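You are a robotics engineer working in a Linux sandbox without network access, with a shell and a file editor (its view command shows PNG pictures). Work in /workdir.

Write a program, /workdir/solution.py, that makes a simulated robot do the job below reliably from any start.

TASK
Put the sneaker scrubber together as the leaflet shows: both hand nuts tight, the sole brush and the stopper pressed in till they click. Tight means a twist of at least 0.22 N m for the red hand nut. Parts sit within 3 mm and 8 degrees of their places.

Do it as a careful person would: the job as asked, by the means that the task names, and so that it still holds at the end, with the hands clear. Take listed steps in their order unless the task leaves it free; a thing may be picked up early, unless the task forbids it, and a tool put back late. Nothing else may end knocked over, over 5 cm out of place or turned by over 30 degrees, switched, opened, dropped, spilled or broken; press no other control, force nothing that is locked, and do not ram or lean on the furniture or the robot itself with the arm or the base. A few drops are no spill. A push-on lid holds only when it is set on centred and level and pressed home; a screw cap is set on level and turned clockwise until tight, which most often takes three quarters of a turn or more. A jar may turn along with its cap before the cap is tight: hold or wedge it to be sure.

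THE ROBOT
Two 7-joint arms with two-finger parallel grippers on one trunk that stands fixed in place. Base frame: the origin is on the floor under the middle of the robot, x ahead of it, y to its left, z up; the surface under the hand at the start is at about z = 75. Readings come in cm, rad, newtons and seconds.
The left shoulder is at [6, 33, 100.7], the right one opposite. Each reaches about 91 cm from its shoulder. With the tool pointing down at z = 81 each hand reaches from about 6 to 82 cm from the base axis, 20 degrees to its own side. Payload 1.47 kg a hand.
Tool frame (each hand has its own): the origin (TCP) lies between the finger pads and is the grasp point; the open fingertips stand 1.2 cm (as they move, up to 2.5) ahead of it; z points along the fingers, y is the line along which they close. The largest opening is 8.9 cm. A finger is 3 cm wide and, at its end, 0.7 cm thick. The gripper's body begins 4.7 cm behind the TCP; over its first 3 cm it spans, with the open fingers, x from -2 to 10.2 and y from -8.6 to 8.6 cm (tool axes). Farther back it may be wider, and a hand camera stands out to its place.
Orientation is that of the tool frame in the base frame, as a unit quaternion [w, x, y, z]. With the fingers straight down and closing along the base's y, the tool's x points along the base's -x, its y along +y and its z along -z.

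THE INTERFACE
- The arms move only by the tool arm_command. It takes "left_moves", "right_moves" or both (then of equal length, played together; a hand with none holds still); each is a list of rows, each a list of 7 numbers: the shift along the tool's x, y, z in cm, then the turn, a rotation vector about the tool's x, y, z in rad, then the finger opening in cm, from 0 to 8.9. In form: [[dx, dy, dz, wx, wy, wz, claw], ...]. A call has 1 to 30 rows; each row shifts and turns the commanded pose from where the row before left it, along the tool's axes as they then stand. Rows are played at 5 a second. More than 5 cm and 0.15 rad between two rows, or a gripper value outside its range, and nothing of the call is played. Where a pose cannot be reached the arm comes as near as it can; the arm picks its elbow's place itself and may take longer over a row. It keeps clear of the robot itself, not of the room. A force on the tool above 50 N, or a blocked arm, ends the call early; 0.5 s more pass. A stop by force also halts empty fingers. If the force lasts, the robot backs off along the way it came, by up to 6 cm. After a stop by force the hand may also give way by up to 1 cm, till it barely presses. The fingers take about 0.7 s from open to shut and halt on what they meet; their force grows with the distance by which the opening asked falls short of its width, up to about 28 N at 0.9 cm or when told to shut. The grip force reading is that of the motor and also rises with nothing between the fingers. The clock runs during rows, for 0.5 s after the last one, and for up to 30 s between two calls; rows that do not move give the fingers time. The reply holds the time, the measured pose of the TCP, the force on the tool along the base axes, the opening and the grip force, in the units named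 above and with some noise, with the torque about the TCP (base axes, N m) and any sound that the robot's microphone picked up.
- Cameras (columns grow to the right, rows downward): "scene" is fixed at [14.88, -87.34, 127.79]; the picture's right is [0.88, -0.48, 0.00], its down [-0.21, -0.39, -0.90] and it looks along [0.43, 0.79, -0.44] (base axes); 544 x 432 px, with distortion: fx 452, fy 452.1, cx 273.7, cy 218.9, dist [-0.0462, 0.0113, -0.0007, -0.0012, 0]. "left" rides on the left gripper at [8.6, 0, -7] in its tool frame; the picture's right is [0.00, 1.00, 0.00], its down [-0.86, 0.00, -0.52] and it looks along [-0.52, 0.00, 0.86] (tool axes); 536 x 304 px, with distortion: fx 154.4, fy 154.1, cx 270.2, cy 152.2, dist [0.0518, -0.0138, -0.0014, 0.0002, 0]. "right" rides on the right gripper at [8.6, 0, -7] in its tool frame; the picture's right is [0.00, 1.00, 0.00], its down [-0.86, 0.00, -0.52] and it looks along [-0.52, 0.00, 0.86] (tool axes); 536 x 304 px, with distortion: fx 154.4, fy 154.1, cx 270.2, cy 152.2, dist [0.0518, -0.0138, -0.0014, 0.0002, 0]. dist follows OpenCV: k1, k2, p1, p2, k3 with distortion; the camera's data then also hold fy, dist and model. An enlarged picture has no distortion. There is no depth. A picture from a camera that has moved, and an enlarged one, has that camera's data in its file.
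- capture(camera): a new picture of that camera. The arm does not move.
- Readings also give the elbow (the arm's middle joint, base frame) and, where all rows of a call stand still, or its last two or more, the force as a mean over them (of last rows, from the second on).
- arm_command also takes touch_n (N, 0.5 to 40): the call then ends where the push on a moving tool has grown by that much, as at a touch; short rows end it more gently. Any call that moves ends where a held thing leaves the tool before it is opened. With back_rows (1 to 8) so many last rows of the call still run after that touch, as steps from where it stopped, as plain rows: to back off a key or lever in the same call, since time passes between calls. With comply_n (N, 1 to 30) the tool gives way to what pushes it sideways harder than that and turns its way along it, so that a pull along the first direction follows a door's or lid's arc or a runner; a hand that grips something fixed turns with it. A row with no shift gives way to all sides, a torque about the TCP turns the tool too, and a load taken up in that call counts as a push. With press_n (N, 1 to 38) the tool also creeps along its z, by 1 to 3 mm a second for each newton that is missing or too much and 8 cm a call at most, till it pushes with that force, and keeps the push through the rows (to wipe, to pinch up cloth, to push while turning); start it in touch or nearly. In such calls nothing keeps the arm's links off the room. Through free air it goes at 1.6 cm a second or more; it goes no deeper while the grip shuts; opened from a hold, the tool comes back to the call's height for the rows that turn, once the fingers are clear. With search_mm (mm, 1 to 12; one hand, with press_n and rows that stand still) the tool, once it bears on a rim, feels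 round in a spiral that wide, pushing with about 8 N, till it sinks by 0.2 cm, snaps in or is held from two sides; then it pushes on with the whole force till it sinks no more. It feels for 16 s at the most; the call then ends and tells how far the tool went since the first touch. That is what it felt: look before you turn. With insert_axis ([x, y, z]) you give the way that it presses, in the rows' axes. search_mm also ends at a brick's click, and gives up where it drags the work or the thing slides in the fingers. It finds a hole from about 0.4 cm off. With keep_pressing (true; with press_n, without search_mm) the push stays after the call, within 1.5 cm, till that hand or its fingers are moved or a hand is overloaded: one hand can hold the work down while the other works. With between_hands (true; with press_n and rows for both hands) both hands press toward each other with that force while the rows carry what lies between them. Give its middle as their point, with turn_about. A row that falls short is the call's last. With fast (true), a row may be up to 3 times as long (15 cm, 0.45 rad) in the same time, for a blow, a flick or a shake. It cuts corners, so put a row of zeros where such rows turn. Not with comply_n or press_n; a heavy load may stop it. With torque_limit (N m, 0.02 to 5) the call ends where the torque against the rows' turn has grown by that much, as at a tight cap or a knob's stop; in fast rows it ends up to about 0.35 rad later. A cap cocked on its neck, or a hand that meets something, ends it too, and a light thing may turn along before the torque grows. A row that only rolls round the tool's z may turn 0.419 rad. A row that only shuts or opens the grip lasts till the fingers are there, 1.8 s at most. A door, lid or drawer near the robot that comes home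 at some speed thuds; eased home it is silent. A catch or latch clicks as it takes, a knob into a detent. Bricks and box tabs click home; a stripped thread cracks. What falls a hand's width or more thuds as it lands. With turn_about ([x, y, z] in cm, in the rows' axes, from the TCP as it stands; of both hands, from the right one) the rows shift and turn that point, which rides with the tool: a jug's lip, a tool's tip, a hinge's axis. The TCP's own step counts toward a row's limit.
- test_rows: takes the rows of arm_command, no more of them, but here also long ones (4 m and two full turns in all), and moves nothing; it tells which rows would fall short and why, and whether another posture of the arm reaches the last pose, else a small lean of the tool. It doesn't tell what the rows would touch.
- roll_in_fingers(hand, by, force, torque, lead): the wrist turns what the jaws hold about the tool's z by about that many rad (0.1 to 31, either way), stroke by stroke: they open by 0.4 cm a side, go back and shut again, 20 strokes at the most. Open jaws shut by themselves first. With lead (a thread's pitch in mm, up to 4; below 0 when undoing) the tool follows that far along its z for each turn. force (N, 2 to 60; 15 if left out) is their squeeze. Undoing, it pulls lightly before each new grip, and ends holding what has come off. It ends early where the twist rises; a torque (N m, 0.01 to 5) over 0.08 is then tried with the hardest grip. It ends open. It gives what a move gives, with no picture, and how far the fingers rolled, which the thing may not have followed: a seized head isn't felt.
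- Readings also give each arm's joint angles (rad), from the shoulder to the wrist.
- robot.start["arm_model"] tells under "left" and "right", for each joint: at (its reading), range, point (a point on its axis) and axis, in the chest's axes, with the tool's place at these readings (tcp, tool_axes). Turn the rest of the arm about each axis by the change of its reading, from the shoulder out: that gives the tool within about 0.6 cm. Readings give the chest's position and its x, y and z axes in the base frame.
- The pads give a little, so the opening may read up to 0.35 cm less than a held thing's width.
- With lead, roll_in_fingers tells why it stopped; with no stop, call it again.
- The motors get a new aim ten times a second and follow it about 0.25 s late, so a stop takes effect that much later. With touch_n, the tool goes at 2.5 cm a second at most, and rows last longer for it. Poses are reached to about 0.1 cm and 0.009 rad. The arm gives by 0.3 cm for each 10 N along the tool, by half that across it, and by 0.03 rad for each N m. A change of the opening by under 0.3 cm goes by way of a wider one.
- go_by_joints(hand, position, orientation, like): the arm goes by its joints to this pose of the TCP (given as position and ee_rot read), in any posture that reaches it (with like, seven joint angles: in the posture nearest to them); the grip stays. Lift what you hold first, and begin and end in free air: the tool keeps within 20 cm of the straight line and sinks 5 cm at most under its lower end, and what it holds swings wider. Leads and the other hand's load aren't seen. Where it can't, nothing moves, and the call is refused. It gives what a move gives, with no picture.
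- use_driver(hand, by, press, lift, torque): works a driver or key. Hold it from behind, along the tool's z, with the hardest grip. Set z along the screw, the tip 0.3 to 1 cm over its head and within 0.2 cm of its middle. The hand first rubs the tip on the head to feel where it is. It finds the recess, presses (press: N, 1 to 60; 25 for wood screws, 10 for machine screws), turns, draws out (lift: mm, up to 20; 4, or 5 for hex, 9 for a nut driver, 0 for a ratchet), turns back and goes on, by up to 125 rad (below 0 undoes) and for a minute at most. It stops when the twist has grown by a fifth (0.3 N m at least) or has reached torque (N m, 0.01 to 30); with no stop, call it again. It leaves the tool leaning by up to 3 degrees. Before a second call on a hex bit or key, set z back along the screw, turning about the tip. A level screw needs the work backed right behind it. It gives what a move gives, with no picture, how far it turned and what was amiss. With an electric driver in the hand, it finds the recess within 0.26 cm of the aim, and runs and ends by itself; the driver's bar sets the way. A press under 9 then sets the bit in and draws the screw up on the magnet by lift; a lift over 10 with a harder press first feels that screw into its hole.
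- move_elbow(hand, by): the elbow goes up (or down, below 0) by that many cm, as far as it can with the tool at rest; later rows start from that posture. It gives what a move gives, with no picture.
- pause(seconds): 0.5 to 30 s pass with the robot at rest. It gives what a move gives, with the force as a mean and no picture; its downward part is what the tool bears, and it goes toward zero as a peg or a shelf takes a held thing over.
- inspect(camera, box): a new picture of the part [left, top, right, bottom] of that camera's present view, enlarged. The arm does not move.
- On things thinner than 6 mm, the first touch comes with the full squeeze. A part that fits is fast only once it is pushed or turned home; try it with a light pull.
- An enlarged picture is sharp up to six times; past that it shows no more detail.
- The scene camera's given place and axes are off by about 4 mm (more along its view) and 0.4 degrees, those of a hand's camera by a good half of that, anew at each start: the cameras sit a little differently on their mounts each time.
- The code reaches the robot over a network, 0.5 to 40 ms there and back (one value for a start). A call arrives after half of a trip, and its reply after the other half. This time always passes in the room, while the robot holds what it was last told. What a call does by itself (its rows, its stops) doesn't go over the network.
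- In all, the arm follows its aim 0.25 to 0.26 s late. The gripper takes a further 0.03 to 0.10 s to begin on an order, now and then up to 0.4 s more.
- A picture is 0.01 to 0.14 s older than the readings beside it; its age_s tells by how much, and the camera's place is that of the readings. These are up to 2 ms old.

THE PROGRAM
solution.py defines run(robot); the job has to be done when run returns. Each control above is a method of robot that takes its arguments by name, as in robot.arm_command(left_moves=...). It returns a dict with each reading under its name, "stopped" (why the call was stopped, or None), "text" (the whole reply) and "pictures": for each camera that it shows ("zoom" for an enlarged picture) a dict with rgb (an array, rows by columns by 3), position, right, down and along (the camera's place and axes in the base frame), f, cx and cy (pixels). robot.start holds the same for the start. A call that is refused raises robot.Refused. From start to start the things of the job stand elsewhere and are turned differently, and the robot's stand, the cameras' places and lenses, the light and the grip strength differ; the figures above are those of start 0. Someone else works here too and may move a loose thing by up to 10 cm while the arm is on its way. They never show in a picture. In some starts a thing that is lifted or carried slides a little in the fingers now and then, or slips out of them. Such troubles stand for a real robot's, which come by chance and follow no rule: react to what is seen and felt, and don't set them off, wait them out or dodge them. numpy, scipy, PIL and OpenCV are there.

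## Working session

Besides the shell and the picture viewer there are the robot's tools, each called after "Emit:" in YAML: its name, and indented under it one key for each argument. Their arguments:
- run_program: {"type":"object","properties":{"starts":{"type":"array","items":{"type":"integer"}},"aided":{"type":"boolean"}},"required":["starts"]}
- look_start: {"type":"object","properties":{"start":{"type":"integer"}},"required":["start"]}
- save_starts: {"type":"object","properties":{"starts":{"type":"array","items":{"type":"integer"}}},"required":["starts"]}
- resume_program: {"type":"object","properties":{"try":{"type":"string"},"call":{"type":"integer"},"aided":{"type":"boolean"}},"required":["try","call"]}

Start 0 reads:
time: 0.0
left_position: [45.13, 36.32, 101.14]
left_ee_rot: [0.0, 0.0, 1.0, 0.0]
left_force: [0.6, -0.9, 0.6]
left_ft_torque: [-0.01, 0.0, -0.02]
left_gripper_width: 8.87
left_finger_force: 0.1
left_joint angles: [-0.944, -0.403, 0.742, 2.197, 0.283, 1.262, 2.808]
left_elbow: [4.19, 24.47, 129.09]
right_position: [45.37, -9.07, 104.93]
right_ee_rot: [0.0, 0.0, 1.0, 0.0]
right_force: [-0.5, 0.7, 0.3]
right_ft_torque: [0.0, -0.01, 0.02]
right_gripper_width: 8.88
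right_finger_force: 0.1
right_joint angles: [0.471, -0.063, 0.072, 1.876, 0.005, 1.33, -2.599]
right_elbow: [8.74, -31.3, 130.0]
chest position: [-0.01, 0.0, 100.7]
chest axes: [[1.0, -0.0002, 0.0], [0.0002, 1.0, 0.0], [0.0, 0.0, 1.0]]
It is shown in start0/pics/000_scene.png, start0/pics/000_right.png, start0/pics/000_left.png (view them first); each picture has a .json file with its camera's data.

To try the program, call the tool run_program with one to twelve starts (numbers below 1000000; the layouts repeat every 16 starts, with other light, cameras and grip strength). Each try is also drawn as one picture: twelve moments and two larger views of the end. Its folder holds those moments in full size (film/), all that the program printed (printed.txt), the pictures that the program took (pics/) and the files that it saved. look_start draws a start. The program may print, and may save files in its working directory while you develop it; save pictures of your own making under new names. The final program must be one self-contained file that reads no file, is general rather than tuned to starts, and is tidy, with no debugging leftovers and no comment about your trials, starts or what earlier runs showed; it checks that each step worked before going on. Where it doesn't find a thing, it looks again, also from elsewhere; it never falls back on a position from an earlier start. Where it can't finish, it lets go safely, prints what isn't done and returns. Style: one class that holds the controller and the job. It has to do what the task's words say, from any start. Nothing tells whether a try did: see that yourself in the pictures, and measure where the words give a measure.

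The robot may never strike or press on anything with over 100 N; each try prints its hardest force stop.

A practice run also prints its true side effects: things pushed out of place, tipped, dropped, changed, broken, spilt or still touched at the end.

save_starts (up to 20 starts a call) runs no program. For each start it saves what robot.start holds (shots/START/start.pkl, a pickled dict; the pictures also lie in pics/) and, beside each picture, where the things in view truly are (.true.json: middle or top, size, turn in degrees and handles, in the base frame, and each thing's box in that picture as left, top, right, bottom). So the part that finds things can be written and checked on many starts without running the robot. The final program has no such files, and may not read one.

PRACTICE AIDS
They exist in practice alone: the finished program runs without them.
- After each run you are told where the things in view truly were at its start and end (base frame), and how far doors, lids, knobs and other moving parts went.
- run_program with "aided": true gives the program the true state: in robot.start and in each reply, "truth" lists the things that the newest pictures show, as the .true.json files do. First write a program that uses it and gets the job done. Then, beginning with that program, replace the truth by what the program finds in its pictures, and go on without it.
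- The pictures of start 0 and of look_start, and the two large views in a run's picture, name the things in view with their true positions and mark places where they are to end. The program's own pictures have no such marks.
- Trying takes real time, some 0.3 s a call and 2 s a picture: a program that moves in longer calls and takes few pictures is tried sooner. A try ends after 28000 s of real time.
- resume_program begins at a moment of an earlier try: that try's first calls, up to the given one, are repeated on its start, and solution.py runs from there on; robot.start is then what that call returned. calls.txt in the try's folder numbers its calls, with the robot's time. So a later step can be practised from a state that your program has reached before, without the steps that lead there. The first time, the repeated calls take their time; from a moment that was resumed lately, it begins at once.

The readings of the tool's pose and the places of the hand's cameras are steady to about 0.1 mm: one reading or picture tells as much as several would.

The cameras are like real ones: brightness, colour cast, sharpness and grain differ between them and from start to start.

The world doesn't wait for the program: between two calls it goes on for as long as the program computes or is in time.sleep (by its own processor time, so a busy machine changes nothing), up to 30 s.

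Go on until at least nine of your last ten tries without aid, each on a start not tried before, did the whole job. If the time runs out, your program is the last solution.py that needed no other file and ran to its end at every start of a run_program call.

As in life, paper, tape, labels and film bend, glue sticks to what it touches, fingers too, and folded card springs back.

```bash
cd /workdir && ls -laR . | head -50 && cat start0/pics/*.json; nproc; free -g; python3 -c "import cv2, scipy, numpy; print(cv2.__version__, scipy.__version__, numpy.__version__)"
```

```text
.:
total 16
drwxr-xr-x  4 agent agent 4096 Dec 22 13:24 .
drwxr-xr-x 22 root  root  4096 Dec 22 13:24 ..
drwxr-xr-x  2 agent agent 4096 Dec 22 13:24 pics
drwxr-xr-x  3 agent agent 4096 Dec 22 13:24 start0

./pics:
total 8
drwxr-xr-x 2 agent agent 4096 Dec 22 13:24 .
drwxr-xr-x 4 agent agent 4096 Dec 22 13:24 ..

./start0:
total 12
drwxr-xr-x 3 agent agent 4096 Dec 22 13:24 .
drwxr-xr-x 4 agent agent 4096 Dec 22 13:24 ..
drwxr-xr-x 2 agent agent 4096 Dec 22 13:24 pics

./start0/pics:
total 764
drwxr-xr-x 2 agent agent   4096 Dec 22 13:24 .
drwxr-xr-x 3 agent agent   4096 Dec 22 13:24 ..
-rw-r--r-- 1 agent agent    273 Jan  1  1970 000_left.json
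-rw-r--r-- 1 agent agent 212192 Jan  1  1970 000_left.png
-rw-r--r-- 1 agent agent    273 Jan  1  1970 000_right.json
-rw-r--r-- 1 agent agent 226601 Jan  1  1970 000_right.png
-rw-r--r-- 1 agent agent    276 Jan  1  1970 000_scene.json
-rw-r--r-- 1 agent agent 315931 Jan  1  1970 000_scene.png
{"position": [36.59, 36.38, 108.16], "right": [0.0012, 1.0, 0.0002], "down": [0.8563, -0.0011, 0.5166], "along": [0.5166, -0.0005, -0.8563], "f": 154.4, "cx": 270.2, "cy": 152.2, "fy": 154.1, "dist": [0.0518, -0.0138, -0.0014, 0.0002, 0], "model": "radial", "age_s": 0.041}{"position": [36.81, -9.01, 111.93], "right": [0.0015, 1.0, 0.0006], "down": [0.8565, -0.0016, 0.5162], "along": [0.5162, -0.0002, -0.8565], "f": 154.4, "cx": 270.2, "cy": 152.2, "fy": 154.1, "dist": [0.0518, -0.0138, -0.0014, 0.0002, 0], "model": "radial", "age_s": 0.025}{"position": [14.88, -87.34, 127.79], "right": [0.8789, -0.477, 0.0], "down": [-0.2116, -0.3899, -0.8962], "along": [0.4275, 0.7877, -0.4436], "f": 452.0, "cx": 273.7, "cy": 218.9, "fy": 452.1, "dist": [-0.0462, 0.0113, -0.0007, -0.0012, 0], "model": "radial", "age_s": 0.063}2
               total        used        free      shared  buff/cache   available
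Mem:               3           0           3           0           0           3
Swap:              0           0           0
4.12.0 1.16.1 2.3.5
```

View /workdir/start0/pics/000_scene.png

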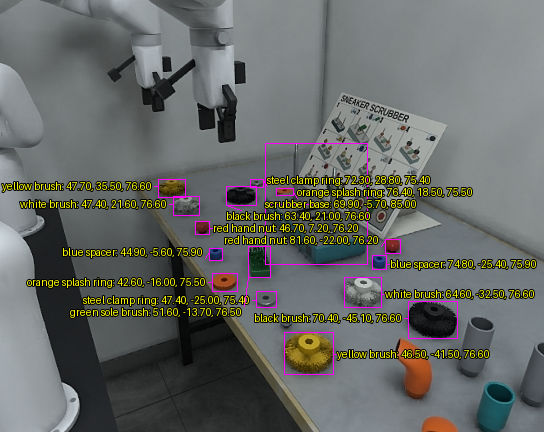

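View /workdir/start0/pics/000_right.png

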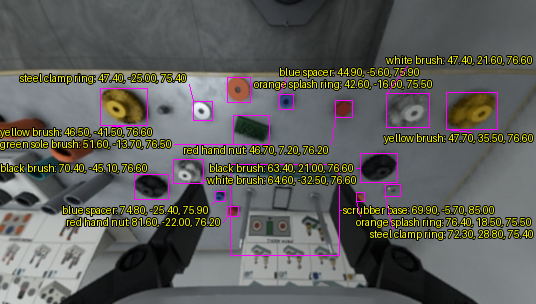

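View /workdir/start0/pics/000_left.png

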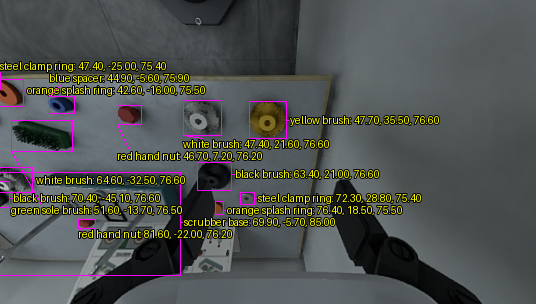

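Emit:
save_starts:
  starts: [0,1,2,3,4,5,6,7,8,9,10,11,12,13,14,15]

```text
shots/0: start.pkl, pics/000_scene.true.json, pics/000_right.true.json, pics/000_left.true.json
shots/1: start.pkl, pics/000_scene.true.json, pics/000_right.true.json, pics/000_left.true.json
shots/2: start.pkl, pics/000_scene.true.json, pics/000_right.true.json, pics/000_left.true.json
shots/3: start.pkl, pics/000_scene.true.json, pics/000_right.true.json, pics/000_left.true.json
shots/4: start.pkl, pics/000_scene.true.json, pics/000_right.true.json, pics/000_left.true.json
shots/5: start.pkl, pics/000_scene.true.json, pics/000_right.true.json, pics/000_left.true.json
shots/6: start.pkl, pics/000_scene.true.json, pics/000_right.true.json, pics/000_left.true.json
shots/7: start.pkl, pics/000_scene.true.json, pics/000_right.true.json, pics/000_left.true.json
shots/8: start.pkl, pics/000_scene.true.json, pics/000_right.true.json, pics/000_left.true.json
shots/9: start.pkl, pics/000_scene.true.json, pics/000_right.true.json, pics/000_left.true.json
shots/10: start.pkl, pics/000_scene.true.json, pics/000_right.true.json, pics/000_left.true.json
shots/11: start.pkl, pics/000_scene.true.json, pics/000_right.true.json, pics/000_left.true.json
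shots/12: start.pkl, pics/000_scene.true.json, pics/000_right.true.json, pics/000_left.true.json
shots/13: start.pkl, pics/000_scene.true.json, pics/000_right.true.json, pics/000_left.true.json
shots/14: start.pkl, pics/000_scene.true.json, pics/000_right.true.json, pics/000_left.true.json
shots/15: start.pkl, pics/000_scene.true.json, pics/000_right.true.json, pics/000_left.true.json
```

```bash
cd /workdir && ls -R shots | head -40; cat shots/0/pics/*scene*.true.json
```

```text
shots:
0
1
10
11
12
13
14
15
2
3
4
5
6
7
8
9

shots/0:
pics
start.pkl

shots/0/pics:
000_left.json
000_left.png
000_left.true.json
000_right.json
000_right.png
000_right.true.json
000_scene.json
000_scene.png
000_scene.true.json

shots/1:
pics
start.pkl

shots/1/pics:
000_left.json
000_left.png
{"time_s": 0.0, "things": [{"name": "scrubber base", "centre": [69.9, -5.7, 85.0], "size": [29.0, 13.0, 20.0], "yaw": -95.0, "tilt": 0, "foot_top_z": [75.0, 95.0], "box": [265, 143, 367, 264]}, {"name": "orange splash ring", "centre": [42.6, -16.0, 75.5], "size": [4.8, 4.8, 1.0], "yaw": 163.0, "tilt": 0, "foot_top_z": [75.0, 76.0], "box": [212, 273, 237, 291]}, {"name": "orange splash ring", "centre": [76.4, 18.5, 75.5], "size": [4.8, 4.8, 1.0], "yaw": -110.0, "tilt": 0, "foot_top_z": [75.0, 76.0], "box": [276, 188, 293, 195]}, {"name": "black brush", "centre": [63.4, 21.0, 76.6], "size": [8.4, 8.4, 3.2], "yaw": -91.0, "tilt": 0, "foot_top_z": [75.0, 78.2], "box": [226, 186, 256, 205]}, {"name": "black brush", "centre": [70.4, -45.1, 76.6], "size": [8.4, 8.4, 3.2], "yaw": -89.0, "tilt": 0, "foot_top_z": [75.0, 78.2], "box": [408, 301, 457, 338]}, {"name": "yellow brush", "centre": [46.5, -41.5, 76.6], "size": [7.8, 7.8, 3.2], "yaw": 170.0, "tilt": 0, "foot_top_z": [75.0, 78.2], "box": [284, 332, 333, 374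]}, {"name": "yellow brush", "centre": [47.7, 35.5, 76.6], "size": [7.8, 7.8, 3.2], "yaw": -61.0, "tilt": 0, "foot_top_z": [75.0, 78.2], "box": [158, 179, 185, 197]}, {"name": "blue spacer", "centre": [44.9, -5.6, 75.9], "size": [2.8, 2.8, 1.8], "yaw": -98.0, "tilt": 0, "foot_top_z": [75.0, 76.8], "box": [209, 248, 222, 260]}, {"name": "blue spacer", "centre": [74.8, -25.4, 75.9], "size": [2.8, 2.8, 1.8], "yaw": -158.0, "tilt": 0, "foot_top_z": [75.0, 76.8], "box": [372, 255, 386, 269]}, {"name": "white brush", "centre": [47.4, 21.6, 76.6], "size": [7.2, 7.2, 3.2], "yaw": -160.0, "tilt": 0, "foot_top_z": [75.0, 78.2], "box": [173, 196, 199, 215]}, {"name": "white brush", "centre": [64.6, -32.5, 76.6], "size": [7.2, 7.2, 3.2], "yaw": -94.0, "tilt": 0, "foot_top_z": [75.0, 78.2], "box": [344, 277, 381, 307]}, {"name": "steel clamp ring", "centre": [47.4, -25.0, 75.4], "size": [4.0, 4.0, 0.8], "yaw": -125.0, "tilt": 0, "foot_top_z": [75.0, 75.8], "box": [256, 291, 276, 307]}, {"name": "steel clamp ring", "centre": [72.3, 28.8, 75.4], "size": [4.0, 4.0, 0.8], "yaw": -160.0, "tilt": 0, "foot_top_z": [75.0, 75.8], "box": [250, 179, 263, 187]}, {"name": "red hand nut", "centre": [46.7, 7.2, 76.2], "size": [3.4, 3.4, 2.4], "yaw": 43.0, "tilt": 0, "foot_top_z": [75.0, 77.4], "box": [195, 221, 209, 234]}, {"name": "red hand nut", "centre": [81.6, -22.0, 76.2], "size": [3.4, 3.4, 2.4], "yaw": 17.0, "tilt": 0, "foot_top_z": [75.0, 77.4], "box": [385, 239, 400, 253]}, {"name": "green sole brush", "centre": [51.6, -13.7, 76.5], "size": [4.0, 8.0, 3.0], "yaw": -21.0, "tilt": 0, "foot_top_z": [75.0, 78.0], "box": [248, 246, 270, 277]}]}
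```

```bash
cd /workdir && cat > lst.py <<'E'
import json,glob,pickle,sys
for s in range(16):
    th={}
    for f in glob.glob(f'shots/{s}/pics/*.true.json'):
        for t in json.load(open(f))['things']:
            th[(t['name'],tuple(t['centre']))]=t
    st=pickle.load(open(f'shots/{s}/start.pkl','rb'))
    print('== start',s, st['left_position'], st['right_position'], st['chest position'])
    for k in sorted(th):
        t=th[k]
        print('  ',t['name'],t['centre'],t['size'],t['yaw'],t['tilt'], {k:v for k,v in t.items() if k not in('name','centre','size','yaw','tilt','foot_top_z','box')} or '')
E
python3 lst.py | head -80; python3 -c "
import pickle
st=pickle.load(open('shots/0/start.pkl','rb'))
for k,v in st.items():
    if k!='pictures': print(k,v)
print({k:v for k,v in st['pictures']['left'].items() if k!='rgb'})
"
```

```text
== start 0 [45.13, 36.32, 101.14] [45.37, -9.07, 104.93] [-0.01, 0.0, 100.7]
   black brush [63.4, 21.0, 76.6] [8.4, 8.4, 3.2] -91.0 0 
   black brush [70.4, -45.1, 76.6] [8.4, 8.4, 3.2] -89.0 0 
   blue spacer [44.9, -5.6, 75.9] [2.8, 2.8, 1.8] -98.0 0 
   blue spacer [74.8, -25.4, 75.9] [2.8, 2.8, 1.8] -158.0 0 
   green sole brush [51.6, -13.7, 76.5] [4.0, 8.0, 3.0] -21.0 0 
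   orange splash ring [42.6, -16.0, 75.5] [4.8, 4.8, 1.0] 163.0 0 
   orange splash ring [76.4, 18.5, 75.5] [4.8, 4.8, 1.0] -110.0 0 
   red hand nut [46.7, 7.2, 76.2] [3.4, 3.4, 2.4] 43.0 0 
   red hand nut [81.6, -22.0, 76.2] [3.4, 3.4, 2.4] 17.0 0 
   scrubber base [69.9, -5.7, 85.0] [29.0, 13.0, 20.0] -95.0 0 
   steel clamp ring [47.4, -25.0, 75.4] [4.0, 4.0, 0.8] -125.0 0 
   steel clamp ring [72.3, 28.8, 75.4] [4.0, 4.0, 0.8] -160.0 0 
   white brush [47.4, 21.6, 76.6] [7.2, 7.2, 3.2] -160.0 0 
   white brush [64.6, -32.5, 76.6] [7.2, 7.2, 3.2] -94.0 0 
   yellow brush [46.5, -41.5, 76.6] [7.8, 7.8, 3.2] 170.0 0 
   yellow brush [47.7, 35.5, 76.6] [7.8, 7.8, 3.2] -61.0 0 
== start 1 [41.65, 28.19, 105.27] [51.4, -9.52, 102.33] [-0.0, 0.02, 100.69]
   black brush [51.6, -38.7, 76.6] [8.4, 8.4, 3.2] -149.0 0 
   black brush [59.4, 23.1, 76.6] [8.4, 8.4, 3.2] -54.0 0 
   blue spacer [55.3, 8.4, 75.9] [2.8, 2.8, 1.8] -16.0 0 
   blue spacer [78.8, -39.7, 75.9] [2.8, 2.8, 1.8] -115.0 0 
   green sole brush [45.9, 1.2, 76.5] [4.0, 8.0, 3.0] -68.0 0 
   orange splash ring [54.5, -16.4, 75.5] [4.8, 4.8, 1.0] 44.0 0 
   orange splash ring [84.0, 19.9, 75.5] [4.8, 4.8, 1.0] 64.0 0 
   red hand nut [49.3, 11.8, 76.2] [3.4, 3.4, 2.4] 39.0 0 
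   red hand nut [72.7, -33.7, 76.2] [3.4, 3.4, 2.4] -67.0 0 
   scrubber base [67.6, -1.1, 85.0] [29.0, 13.0, 20.0] -84.0 0 
   steel clamp ring [55.1, -5.9, 75.4] [4.0, 4.0, 0.8] 44.0 0 
   steel clamp ring [85.0, 33.7, 75.4] [4.0, 4.0, 0.8] 53.0 0 
   white brush [44.6, 21.5, 76.6] [7.2, 7.2, 3.2] -150.0 0 
   white brush [68.0, -24.8, 76.6] [7.2, 7.2, 3.2] -94.0 0 
   yellow brush [48.5, -26.3, 76.6] [7.8, 7.8, 3.2] -88.0 0 
   yellow brush [58.9, 40.6, 76.6] [7.8, 7.8, 3.2] 34.0 0 
== start 2 [35.94, 29.17, 109.75] [38.25, -8.31, 108.58] [-0.01, -0.0, 100.7]
   black brush [55.0, -29.3, 76.6] [8.4, 8.4, 3.2] 11.0 0 
   black brush [59.4, 22.5, 76.6] [8.4, 8.4, 3.2] -111.0 0 
   blue spacer [37.2, 19.6, 75.9] [2.8, 2.8, 1.8] -134.0 0 
   blue spacer [73.1, -29.1, 75.9] [2.8, 2.8, 1.8] -45.0 0 
   green sole brush [42.4, 5.8, 76.5] [4.0, 8.0, 3.0] 68.0 0 
   orange splash ring [54.7, 7.6, 75.5] [4.8, 4.8, 1.0] -103.0 0 
   orange splash ring [59.3, 38.8, 75.5] [4.8, 4.8, 1.0] -178.0 0 
   red hand nut [41.5, 30.7, 76.2] [3.4, 3.4, 2.4] -6.0 0 
   red hand nut [55.0, -19.3, 76.2] [3.4, 3.4, 2.4] -105.0 0 
   scrubber base [66.3, -7.2, 85.0] [29.0, 13.0, 20.0] -93.0 0 
   steel clamp ring [50.1, -5.9, 75.4] [4.0, 4.0, 0.8] -24.0 0 
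   steel clamp ring [72.0, 32.5, 75.4] [4.0, 4.0, 0.8] 120.0 0 
   white brush [42.5, -38.0, 76.6] [7.2, 7.2, 3.2] -11.0 0 
   white brush [45.9, 22.3, 76.6] [7.2, 7.2, 3.2] -80.0 0 
   yellow brush [39.0, -16.1, 76.6] [7.8, 7.8, 3.2] 95.0 0 
   yellow brush [45.7, 41.1, 76.6] [7.8, 7.8, 3.2] 79.0 0 
== start 3 [39.19, 24.61, 109.05] [38.11, -8.91, 106.52] [-0.01, -0.02, 100.69]
   black brush [56.2, -45.0, 76.6] [8.4, 8.4, 3.2] 90.0 0 
   black brush [62.6, 20.9, 76.6] [8.4, 8.4, 3.2] 6.0 0 
   blue spacer [64.6, 32.0, 75.9] [2.8, 2.8, 1.8] -173.0 0 
   blue spacer [65.5, -42.7, 75.9] [2.8, 2.8, 1.8] 36.0 0 
   green sole brush [49.1, -15.9, 76.5] [4.0, 8.0, 3.0] -17.0 0 
   orange splash ring [49.6, 7.5, 75.5] [4.8, 4.8, 1.0] -84.0 0 
   orange splash ring [76.2, 17.4, 75.5] [4.8, 4.8, 1.0] 132.0 0 
   red hand nut [42.0, 17.7, 76.2] [3.4, 3.4, 2.4] -169.0 0 
   red hand nut [79.6, -44.8, 76.2] [3.4, 3.4, 2.4] -31.0 0 
   scrubber base [64.4, -3.0, 85.0] [29.0, 13.0, 20.0] -94.0 0 
   steel clamp ring [52.8, -1.1, 75.4] [4.0, 4.0, 0.8] 159.0 0 
   steel clamp ring [84.2, 24.8, 75.4] [4.0, 4.0, 0.8] 149.0 0 
   white brush [49.7, 16.3, 76.6] [7.2, 7.2, 3.2] -84.0 0 
   white brush [66.5, -27.0, 76.6] [7.2, 7.2, 3.2] -123.0 0 
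   yellow brush [46.8, -30.7, 76.6] [7.8, 7.8, 3.2] -66.0 0 
   yellow brush [53.0, 33.4, 76.6] [7.8, 7.8, 3.2] -130.0 0 
== start 4 [36.18, 28.85, 108.86] [46.21, -2.67, 108.26] [-0.01, -0.02, 100.71]
   black brush [46.0, -34.5, 76.6] [8.4, 8.4, 3.2] -113.0 0 
   black brush [52.7, 33.7, 76.6] [8.4, 8.4, 3.2] -28.0 0 
   blue spacer [60.4, -44.1, 75.9] [2.8, 2.8, 1.8] 25.0 0 
   blue spacer [67.9, -0.4, 75.9] [2.8, 2.8, 1.8] 148.0 0 
   green sole brush [38.8, 3.4, 76.5] [4.0, 8.0, 3.0] -41.0 0 
   orange splash ring [31.8, -13.3, 75.5] [4.8, 4.8, 1.0] 0.0 0 
   orange splash ring [60.3, 22.4, 75.5] [4.8, 4.8, 1.0] -173.0 0 
   red hand nut [42.7, 12.0, 76.2] [3.4, 3.4, 2.4] -157.0 0 
   red hand nut [70.3, -34.5, 76.2] [3.4, 3.4, 2.4] 62.0 0 
   scrubber base [55.0, 1.1, 85.0] [29.0, 13.0, 20.0] -98.0 0 
   steel clamp ring [36.2, 16.9, 75.4] [4.0, 4.0, 0.8] 97.0 0 
stopped None
text time: 0.0
left_position: [45.13, 36.32, 101.14]
left_ee_rot: [0.0, 0.0, 1.0, 0.0]
left_force: [0.6, -0.9, 0.6]
left_ft_torque: [-0.01, 0.0, -0.02]
left_gripper_width: 8.87
left_finger_force: 0.1
left_joint angles: [-0.944, -0.403, 0.742, 2.197, 0.283, 1.262, 2.808]
left_elbow: [4.19, 24.47, 129.09]
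right_position: [45.37, -9.07, 104.93]
right_ee_rot: [0.0, 0.0, 1.0, 0.0]
right_force: [-0.5, 0.7, 0.3]
right_ft_torque: [0.0, -0.01, 0.02]
right_gripper_width: 8.88
right_finger_force: 0.1
right_joint angles: [0.471, -0.063, 0.072, 1.876, 0.005, 1.33, -2.599]
right_elbow: [8.74, -31.3, 130.0]
chest position: [-0.01, 0.0, 100.7]
chest axes: [[1.0, -0.0002, 0.0], [0.0002, 1.0, 0.0], [0.0, 0.0, 1.0]]
time 0.0
left_position [45.13, 36.32, 101.14]
left_ee_rot [0.0, 0.0, 1.0, 0.0]
left_force [0.6, -0.9, 0.6]
left_ft_torque [-0.01, 0.0, -0.02]
left_gripper_width 8.87
left_finger_force 0.1
left_joint angles [-0.944, -0.403, 0.742, 2.197, 0.283, 1.262, 2.808]
left_elbow [4.19, 24.47, 129.09]
right_position [45.37, -9.07, 104.93]
right_ee_rot [0.0, 0.0, 1.0, 0.0]
right_force [-0.5, 0.7, 0.3]
right_ft_torque [0.0, -0.01, 0.02]
right_gripper_width 8.88
right_finger_force 0.1
right_joint angles [0.471, -0.063, 0.072, 1.876, 0.005, 1.33, -2.599]
right_elbow [8.74, -31.3, 130.0]
chest position [-0.01, 0.0, 100.7]
chest axes [[1.0, -0.0002, 0.0], [0.0002, 1.0, 0.0], [0.0, 0.0, 1.0]]
arm_model {'left': {'at': [-0.94492, -0.40282, 0.74176, 2.1965, 0.28222, 1.26135, 2.80893], 'range': [[-3.05433, 3.05433], [-2.02458, 2.05949], [-3.05433, 3.05433], [-0.05236, 3.15905], [-3.05433, 3.05433], [-1.65806, 3.10669], [-3.05433, 3.05433]], 'point': [[6.0, 33.0, 0.0], [6.0, 33.0, 0.0], [-0.73, 23.69, 26.95], [4.23, 24.5, 28.47], [37.91, 33.85, 25.13], [37.91, 33.85, 25.13], [45.1, 36.32, 15.43]], 'axis': [[0.0, 0.0, -1.0], [-0.8104, 0.5858, 0.0], [0.2297, 0.3178, -0.9199], [-0.2334, 0.9356, 0.2649], [-0.9004, -0.3109, 0.3045], [-0.3265, 0.9452, -0.0004], [-0.0002, 0.0003, 1.0]], 'slides': [False, False, False, False, False, False, False], 'tcp': [45.1, 36.32, 0.45], 'tool_axes': [[-1.0, 0.0002, -0.0002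], [0.0002, 1.0, -0.0003], [0.0002, -0.0003, -1.0]]}, 'right': {'at': [0.47176, -0.06353, 0.07191, 1.87553, 0.00471, 1.32942, -2.59897], 'range': [[-3.05433, 3.05433], [-2.02458, 2.05949], [-3.05433, 3.05433], [-0.05236, 3.15905], [-3.05433, 3.05433], [-1.65806, 3.10669], [-3.05433, 3.05433]], 'point': [[6.0, -33.0, 0.0], [6.0, -33.0, 0.0], [4.34, -33.85, 29.24], [8.83, -31.13, 29.57], [38.88, -12.98, 28.91], [38.88, -12.98, 28.91], [45.39, -9.06, 19.21]], 'axis': [[0.0, 0.0, 1.0], [-0.4544, 0.8908, 0.0], [-0.0566, -0.0289, 0.998], [-0.5172, 0.8559, -0.0046], [0.8316, 0.5012, -0.2391], [-0.5162, 0.8565, 0.0], [-0.0001, -0.0001, -1.0]], 'slides': [False, False, False, False, False, False, False], 'tcp': [45.38, -9.06, 4.23], 'tool_axes': [[-1.0, 0.0003, 0.0001], [0.0003, 1.0, -0.0001], [-0.0001, -0.0001, -1.0]]}}
{'position': array([ 36.59,  36.38, 108.16]), 'right': array([1.2e-03, 1.0e+00, 2.0e-04]), 'down': array([ 0.8563, -0.0011,  0.5166]), 'along': array([ 5.166e-01, -5.000e-04, -8.563e-01]), 'f': 154.4, 'cx': 270.2, 'cy': 152.2, 'fy': 154.1, 'dist': array([ 0.0518, -0.0138, -0.0014,  0.0002,  0.    ]), 'model': 'radial', 'age_s': 0.041}Traceback (most recent call last):
  File "/workdir/lst.py", line 11, in <module>
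    print('  ',t['name'],t['centre'],t['size'],t['yaw'],t['tilt'], {k:v for k,v in t.items() if k not in('name','centre','size','yaw','tilt','foot_top_z','box')} or '')
    ~~~~~^^^^^^^^^^^^^^^^^^^^^^^^^^^^^^^^^^^^^^^^^^^^^^^^^^^^^^^^^^^^^^^^^^^^^^^^^^^^^^^^^^^^^^^^^^^^^^^^^^^^^^^^^^^^^^^^^^^^^^^^^^^^^^^^^^^^^^^^^^^^^^^^^^^^^^^^^^^^^^^
BrokenPipeError: [Errno 32] Broken pipe
```

```bash
cd /workdir && python3 -c "
from PIL import Image
W=Image.new('RGB',(544*3,432*2))
for i in range(6):
    W.paste(Image.open(f'shots/{i}/pics/000_scene.png'),(544*(i%3),432*(i//3)))
W.save('m1.png')
"
```

```text
(no output)
```

View /workdir/m1.png

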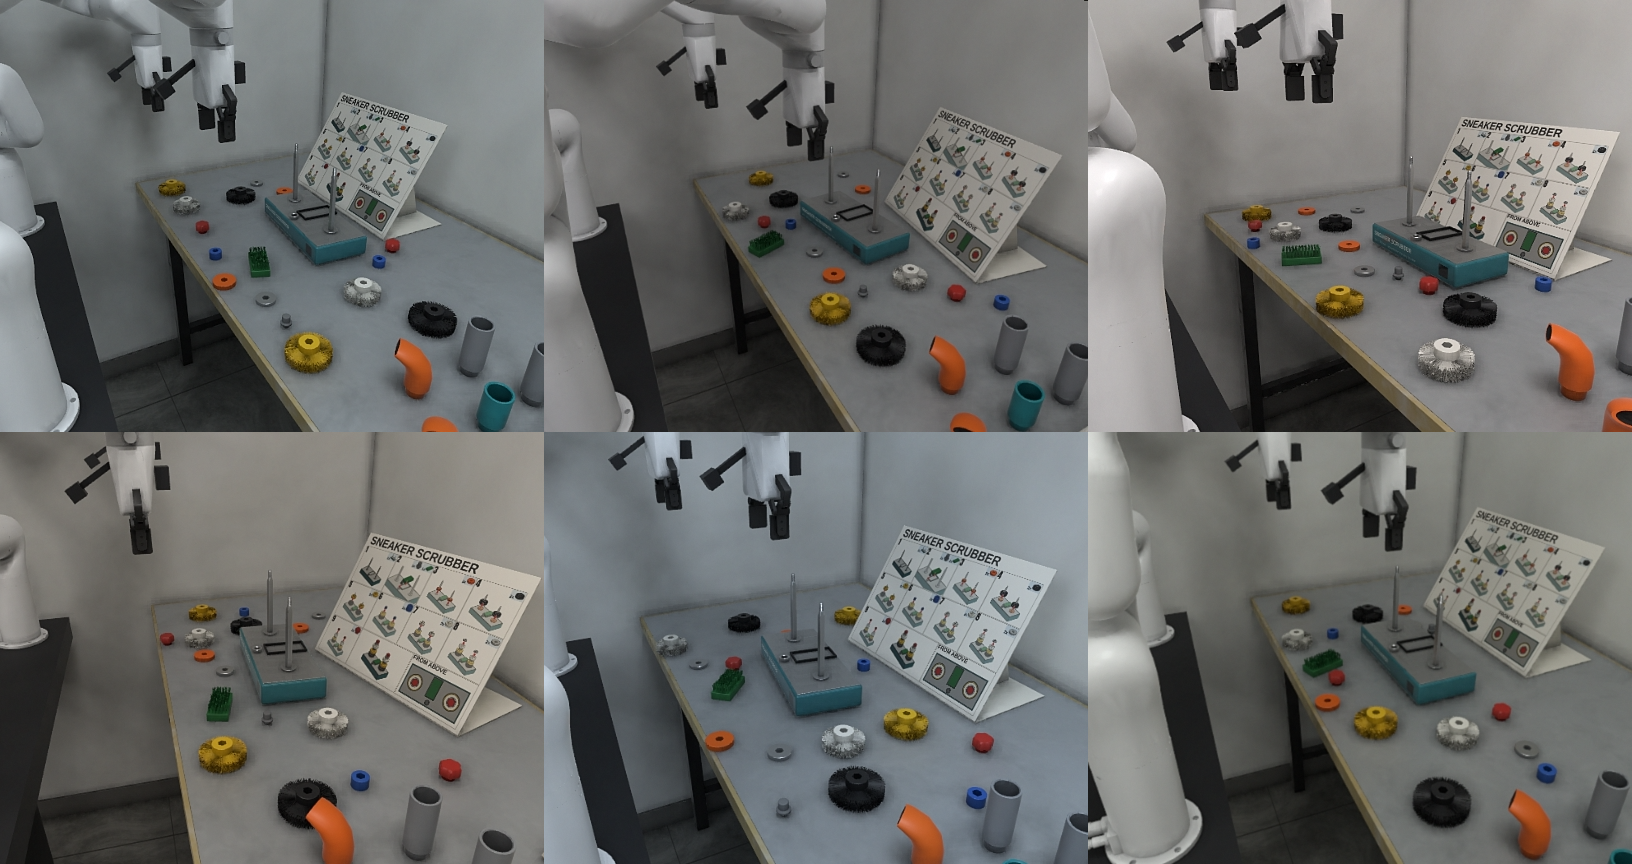

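```bash
cd /workdir && cat > solution.py <<'E'
from PIL import Image
def run(robot):
    for i,b in enumerate([[325,110,535,280],[335,120,440,200],[420,120,535,205],[320,160,430,240],[400,160,515,240],[390,200,500,280],[275,145,425,290],[290,255,330,287],[310,215,385,255],[190,235,240,272]]):
        r=robot.inspect(camera='scene',box=b)
        print(r['text']); print(r.get('truth'))
        z=r['pictures']['zoom']
        print({k:v for k,v in z.items() if k!='rgb'}, z['rgb'].shape)
E
```

```text
(no output)
```

Emit:
run_program:
  starts: [2]
  aided: true

```text
start 2: the program ran to its end; ended at 0 s after 10 calls; force stops 0; side effects: none; picture: runs/002_start2/film.png
truly, at the start (base frame, cm): scrubber base middle [66.3, -7.2, 85.0], turned -93.0 degrees; orange splash ring middle [54.7, 7.6, 75.5], turned -103.0 degrees; orange splash ring middle [59.3, 38.8, 75.5], turned -178.0 degrees; black brush middle [59.4, 22.5, 76.6], turned -111.0 degrees; black brush middle [55.0, -29.3, 76.6], turned 11.0 degrees; yellow brush middle [39.0, -16.1, 76.6], turned 95.0 degrees; yellow brush middle [45.7, 41.1, 76.6], turned 79.0 degrees; blue spacer middle [37.2, 19.6, 75.9], turned -134.0 degrees; blue spacer middle [73.1, -29.1, 75.9], turned -45.0 degrees; white brush middle [45.9, 22.3, 76.6], turned -80.0 degrees; white brush middle [42.5, -38.0, 76.6], turned -11.0 degrees; steel clamp ring middle [50.1, -5.9, 75.4], turned -24.0 degrees; steel clamp ring middle [72.0, 32.5, 75.4], turned 120.0 degrees; red hand nut middle [41.5, 30.7, 76.2], turned -6.0 degrees; red hand nut middle [55.0, -19.3, 76.2], turned -105.0 degrees; green sole brush middle [42.4, 5.8, 76.5], turned 68.0 degrees
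truly, at the end (base frame, cm): scrubber base middle [66.3, -7.2, 85.0], turned -93.0 degrees; orange splash ring middle [54.7, 7.6, 75.5], turned -103.0 degrees; orange splash ring middle [59.3, 38.8, 75.5], turned -178.0 degrees; black brush middle [59.4, 22.5, 76.6], turned -111.0 degrees; black brush middle [55.0, -29.3, 76.6], turned 11.0 degrees; yellow brush middle [39.0, -16.1, 76.6], turned 95.0 degrees; yellow brush middle [45.7, 41.1, 76.6], turned 79.0 degrees; blue spacer middle [37.2, 19.6, 75.9], turned -134.0 degrees; blue spacer middle [73.1, -29.1, 75.9], turned -45.0 degrees; white brush middle [45.9, 22.3, 76.6], turned -80.0 degrees; white brush middle [42.5, -38.0, 76.6], turned -11.0 degrees; steel clamp ring middle [50.1, -5.9, 75.4], turned -24.0 degrees; steel clamp ring middle [72.0, 32.5, 75.4], turned 120.0 degrees; red hand nut middle [41.5, 30.7, 76.2], turned -6.0 degrees; red hand nut middle [55.0, -19.3, 76.2], turned -105.0 degrees; green sole brush middle [42.4, 5.8, 76.5], turned 68.0 degrees
7, 'age_s': 0.085} (435, 544, 3)
10.86 times; it has an f, cx and cy of its own
[{'name': 'scrubber base', 'centre': [66.3, -7.2, 85.0], 'size': [29.0, 13.0, 20.0], 'yaw': -93.0, 'tilt': 0, 'foot_top_z': [75.0, 95.0]}, {'name': 'orange splash ring', 'centre': [54.7, 7.6, 75.5], 'size': [4.8, 4.8, 1.0], 'yaw': -103.0, 'tilt': 0, 'foot_top_z': [75.0, 76.0]}, {'name': 'orange splash ring', 'centre': [59.3, 38.8, 75.5], 'size': [4.8, 4.8, 1.0], 'yaw': -178.0, 'tilt': 0, 'foot_top_z': [75.0, 76.0]}, {'name': 'black brush', 'centre': [59.4, 22.5, 76.6], 'size': [8.4, 8.4, 3.2], 'yaw': -111.0, 'tilt': 0, 'foot_top_z': [75.0, 78.2]}, {'name': 'black brush', 'centre': [55.0, -29.3, 76.6], 'size': [8.4, 8.4, 3.2], 'yaw': 11.0, 'tilt': 0, 'foot_top_z':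 [75.0, 78.2]}, {'name': 'yellow brush', 'centre': [39.0, -16.1, 76.6], 'size': [7.8, 7.8, 3.2], 'yaw': 95.0, 'tilt': 0, 'foot_top_z': [75.0, 78.2]}, {'name': 'yellow brush', 'centre': [45.7, 41.1, 76.6], 'size': [7.8, 7.8, 3.2], 'yaw': 79.0, 'tilt': 0, 'foot_top_z': [75.0, 78.2]}, {'name': 'blue spacer', 'centre': [37.2, 19.6, 75.9], 'size': [2.8, 2.8, 1.8], 'yaw': -134.0, 'tilt': 0, 'foot_top_z': [75.0, 76.8]}, {'name': 'blue spacer', 'centre': [73.1, -29.1, 75.9], 'size': [2.8, 2.8, 1.8], 'yaw': -45.0, 'tilt': 0, 'foot_top_z': [75.0, 76.8]}, {'name': 'white brush', 'centre': [45.9, 22.3, 76.6], 'size': [7.2, 7.2, 3.2], 'yaw': -80.0, 'tilt': 0, 'foot_top_z': [75.0, 78.2]}, {'name': 'white brush', 'centre': [42.5, -38.0, 76.6], 'size': [7.2, 7.2, 3.2], 'yaw': -11.0, 'tilt': 0, 'foot_top_z': [75.0, 78.2]}, {'name': 'steel clamp ring', 'centre': [50.1, -5.9, 75.4], 'size': [4.0, 4.0, 0.8], 'yaw': -24.0, 'tilt': 0, 'foot_top_z': [75.0, 75.8]}, {'name': 'steel clamp ring', 'centre': [72.0, 32.5, 75.4], 'size': [4.0, 4.0, 0.8], 'yaw': 120.0, 'tilt': 0, 'foot_top_z': [75.0, 75.8]}, {'name': 'red hand nut', 'centre': [41.5, 30.7, 76.2], 'size': [3.4, 3.4, 2.4], 'yaw': -6.0, 'tilt': 0, 'foot_top_z': [75.0, 77.4]}, {'name': 'red hand nut', 'centre': [55.0, -19.3, 76.2], 'size': [3.4, 3.4, 2.4], 'yaw': -105.0, 'tilt': 0, 'foot_top_z': [75.0, 77.4]}, {'name': 'green sole brush', 'centre': [42.4, 5.8, 76.5], 'size': [4.0, 8.0, 3.0], 'yaw': 68.0, 'tilt': 0, 'foot_top_z': [75.0, 78.0]}]
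{'position': array([  4.99, -77.65, 111.09]), 'right': array([ 0.8503, -0.5263,  0.    ]), 'down': array([-0.1494, -0.2414, -0.9589]), 'along': array([ 0.5047,  0.8153, -0.2839]), 'f': 5180.1, 'cx': 909.6, 'cy': -158.5, 'age_s': 0.105} (435, 544, 3)
```

```bash
cd /workdir && ls runs/002_start2 runs/002_start2/pics; cat runs/002_start2/calls.txt; cat > mont.py <<'E'
import sys
from PIL import Image
def mont(files,out,cols=3,scale=1.0):
    ims=[Image.open(f).convert('RGB') for f in files]
    ims=[i.resize((int(i.width*scale),int(i.height*scale)),Image.LANCZOS) for i in ims]
    w=max(i.width for i in ims);h=max(i.height for i in ims)
    rows=(len(ims)+cols-1)//cols
    W=Image.new('RGB',(w*cols,h*rows))
    for k,i in enumerate(ims): W.paste(i,(w*(k%cols),h*(k//cols)))
    W.save(out)
if __name__=='__main__':
    mont(sys.argv[4:],sys.argv[1],int(sys.argv[2]),float(sys.argv[3]))
E
python3 mont.py m1.png 3 1.1 $(ls runs/002_start2/pics/*zoom*.png | head -6);python3 mont.py m2.png 2 1.2 $(ls runs/002_start2/pics/*zoom*.png | tail -4)
```

```text
runs/002_start2:
calls.txt
film
film.png
pics
printed.txt
solution.py

runs/002_start2/pics:
000_left.json
000_left.png
000_right.json
000_right.png
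000_scene.json
000_scene.png
001_zoom.json
001_zoom.png
002_zoom.json
002_zoom.png
003_zoom.json
003_zoom.png
004_zoom.json
004_zoom.png
005_zoom.json
005_zoom.png
006_zoom.json
006_zoom.png
007_zoom.json
007_zoom.png
008_zoom.json
008_zoom.png
009_zoom.json
009_zoom.png
010_zoom.json
010_zoom.png
1 0.0 s inspect
2 0.0 s inspect
3 0.1 s inspect
4 0.1 s inspect
5 0.1 s inspect
6 0.1 s inspect
7 0.1 s inspect
8 0.1 s inspect
9 0.1 s inspect
10 0.1 s inspect
```

View /workdir/m1.png

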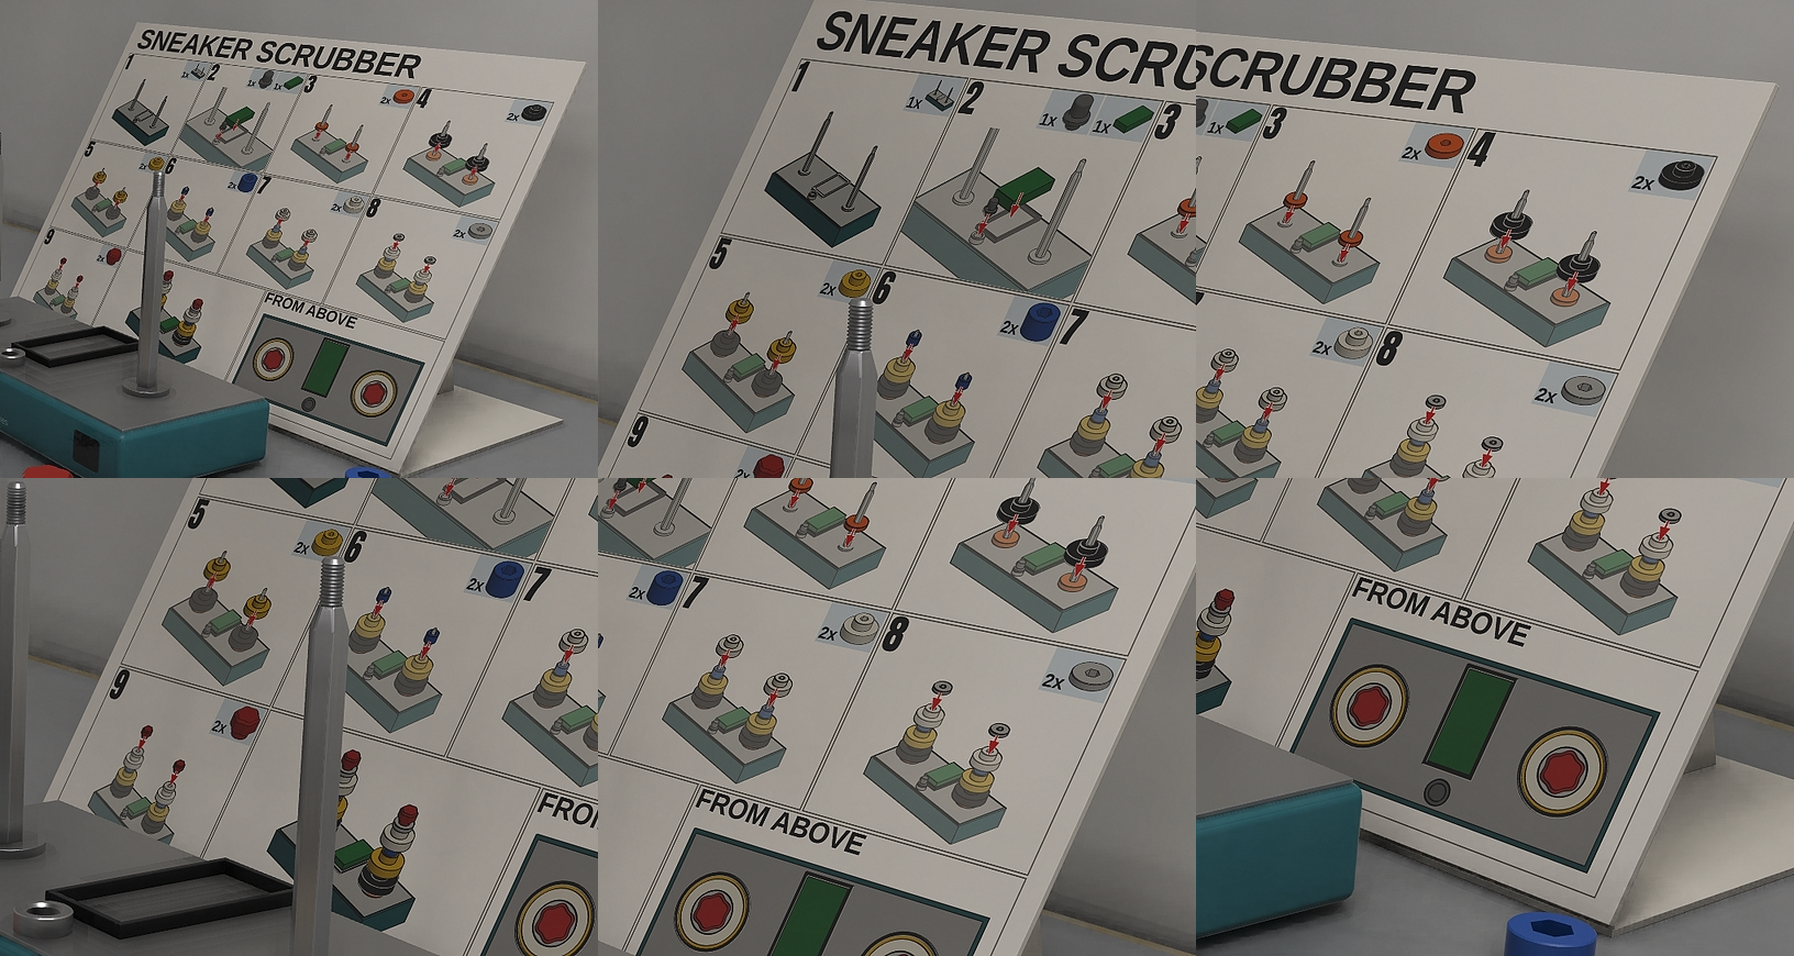

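View /workdir/m2.png

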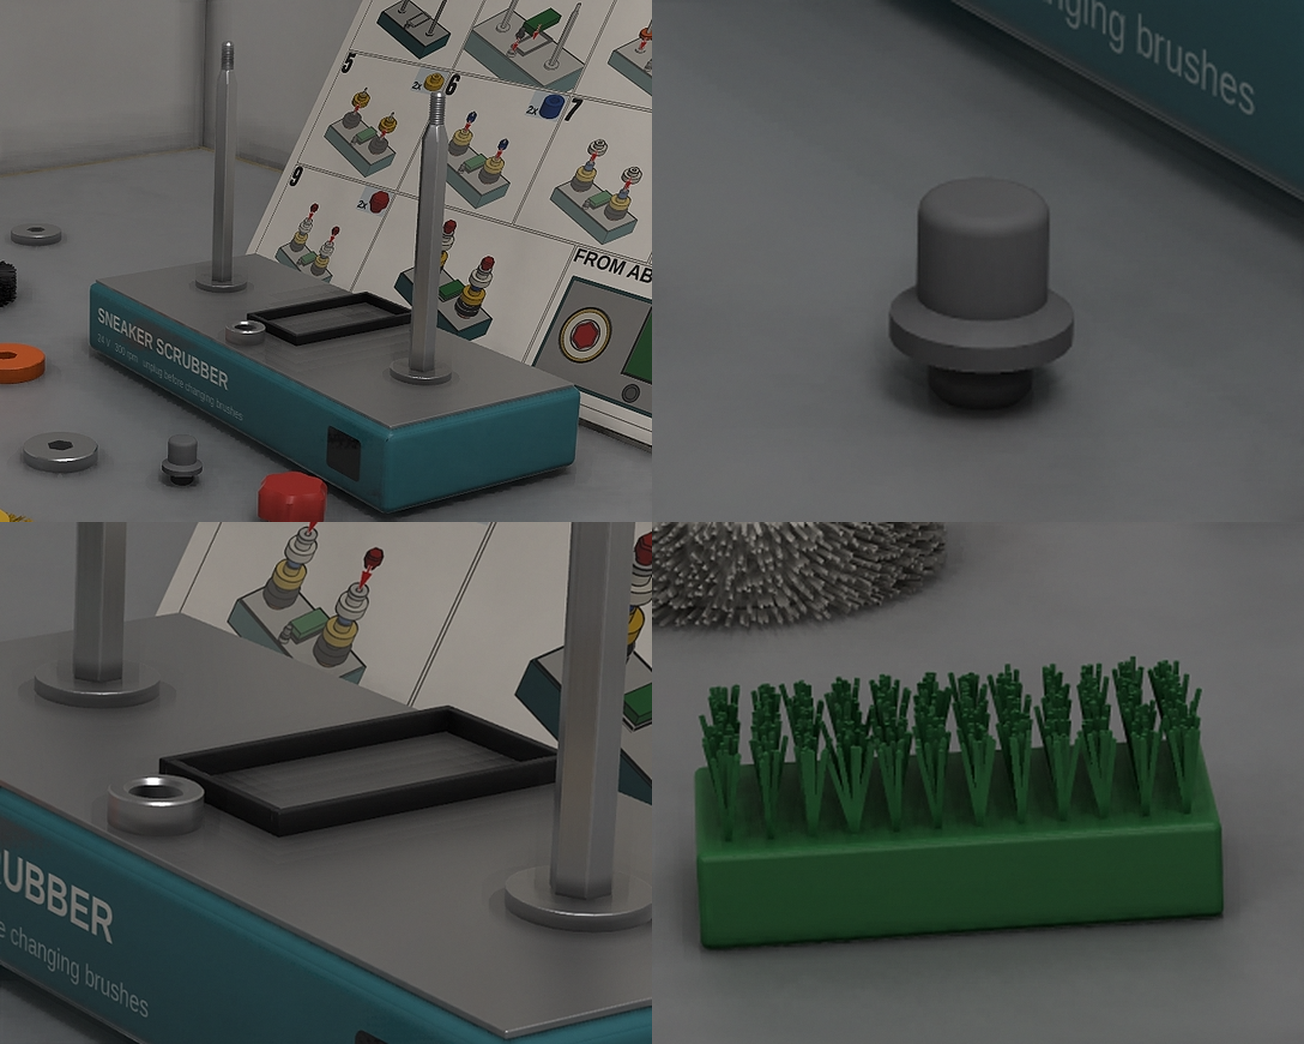

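```bash
cd /workdir && python3 -c "import matplotlib; print(matplotlib.__version__)"; pip list 2>/dev/null | head -50; cat > lay.py <<'E'
import json,glob,pickle,sys,cv2,numpy as np
col={'black':(30,30,30),'blue':(255,80,0),'green':(0,160,0),'orange':(0,128,255),'red':(0,0,220),'scrubber':(140,140,0),'steel':(150,150,150),'white':(255,255,255),'yellow':(0,220,240)}
def truth(s):
    th={}
    for f in glob.glob(f'shots/{s}/pics/*.true.json'):
        for t in json.load(open(f))['things']:
            th[(t['name'],tuple(t['centre']))]=t
    return list(th.values())
if __name__=='__main__':
  W=np.full((4*280,4*440,3),200,np.uint8)
  for s in range(16):
    im=W[280*(s//4):280*(s//4+1),440*(s%4):440*(s%4+1)]
    P=lambda x,y:(int(220-y*4),int(280-(x-25)*4))
    T=truth(s)
    for t in T:
        c=col.get(t['name'].split()[0],(255,0,255))
        x,y,_=t['centre']
        if t['size'][0]==t['size'][1]: cv2.circle(im,P(x,y),int(t['size'][0]*2),c,-1)
        else:
            a=np.radians(t['yaw']);R=np.array([[np.cos(a),-np.sin(a)],[np.sin(a),np.cos(a)]])
            pts=[P(*(np.array([x,y])+R@np.array([i*t['size'][0]/2,j*t['size'][1]/2]))) for i,j in((1,1),(1,-1),(-1,-1),(-1,1))]
            cv2.fillPoly(im,[np.array(pts)],c)
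        if t['name']=='scrubber base': print(s,len(T),t['centre'],t['yaw'],set(u['tilt'] for u in T), json.load(open(f'shots/{s}/pics/000_scene.json'))['position'], json.load(open(f'shots/{s}/pics/000_left.json'))['f'])
    cv2.putText(im,str(s),(5,20),0,.7,(0,0,0),2);cv2.rectangle(im,(0,0),(439,279),(0,0,0))
    for x in (40,60,80): cv2.putText(im,str(x),(410,P(x,0)[1]),0,.4,(0,0,0),1)
  cv2.imwrite('m1.png',W)
E
python3 lay.py; python3 mont.py m2.png 4 0.85 $(for i in 6 7 8 9 10 11 12 13 14 15; do echo shots/$i/pics/000_scene.png; done)
```

```text
0 16 [69.9, -5.7, 85.0] -95.0 {0} [14.88, -87.34, 127.79] 154.4
1 16 [67.6, -1.1, 85.0] -84.0 {0} [17.77, -83.46, 128.68] 154.4
2 16 [66.3, -7.2, 85.0] -93.0 {0} [4.99, -77.65, 111.09] 154.4
3 16 [64.4, -3.0, 85.0] -94.0 {0} [37.19, -95.04, 124.7] 154.4
4 16 [55.0, 1.1, 85.0] -98.0 {0} [13.81, -85.13, 126.55] 154.4
5 16 [59.8, -6.3, 85.0] -90.0 {0} [14.68, -86.39, 127.06] 154.4
6 16 [51.1, -5.8, 85.0] -89.0 {0} [9.43, -95.85, 111.08] 154.4
7 16 [48.5, -9.2, 85.0] -88.0 {0} [4.39, -90.54, 108.73] 154.4
8 16 [54.1, -3.8, 85.0] -88.0 {0} [23.21, -91.65, 116.47] 154.4
9 16 [61.0, -6.0, 85.0] -90.0 {0} [-10.17, -105.77, 142.45] 154.4
10 16 [67.7, -5.7, 85.0] 92.0 {0} [-0.52, -81.31, 117.63] 154.4
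11 16 [66.0, -1.0, 85.0] -90.0 {0} [-1.95, -108.3, 137.82] 154.4
12 16 [49.6, -6.7, 85.0] 96.0 {0} [-1.96, -81.81, 132.65] 154.4
13 16 [64.5, -5.7, 85.0] -94.0 {0} [21.08, -95.46, 114.03] 154.4
14 16 [66.6, -7.5, 85.0] -90.0 {0} [-0.03, -118.55, 136.28] 154.4
15 16 [51.0, -6.0, 85.0] -90.0 {0} [26.74, -91.32, 113.99] 154.4Traceback (most recent call last):
  File "<string>", line 1, in <module>
    import matplotlib; print(matplotlib.__version__)
    ^^^^^^^^^^^^^^^^^
ModuleNotFoundError: No module named 'matplotlib'
```

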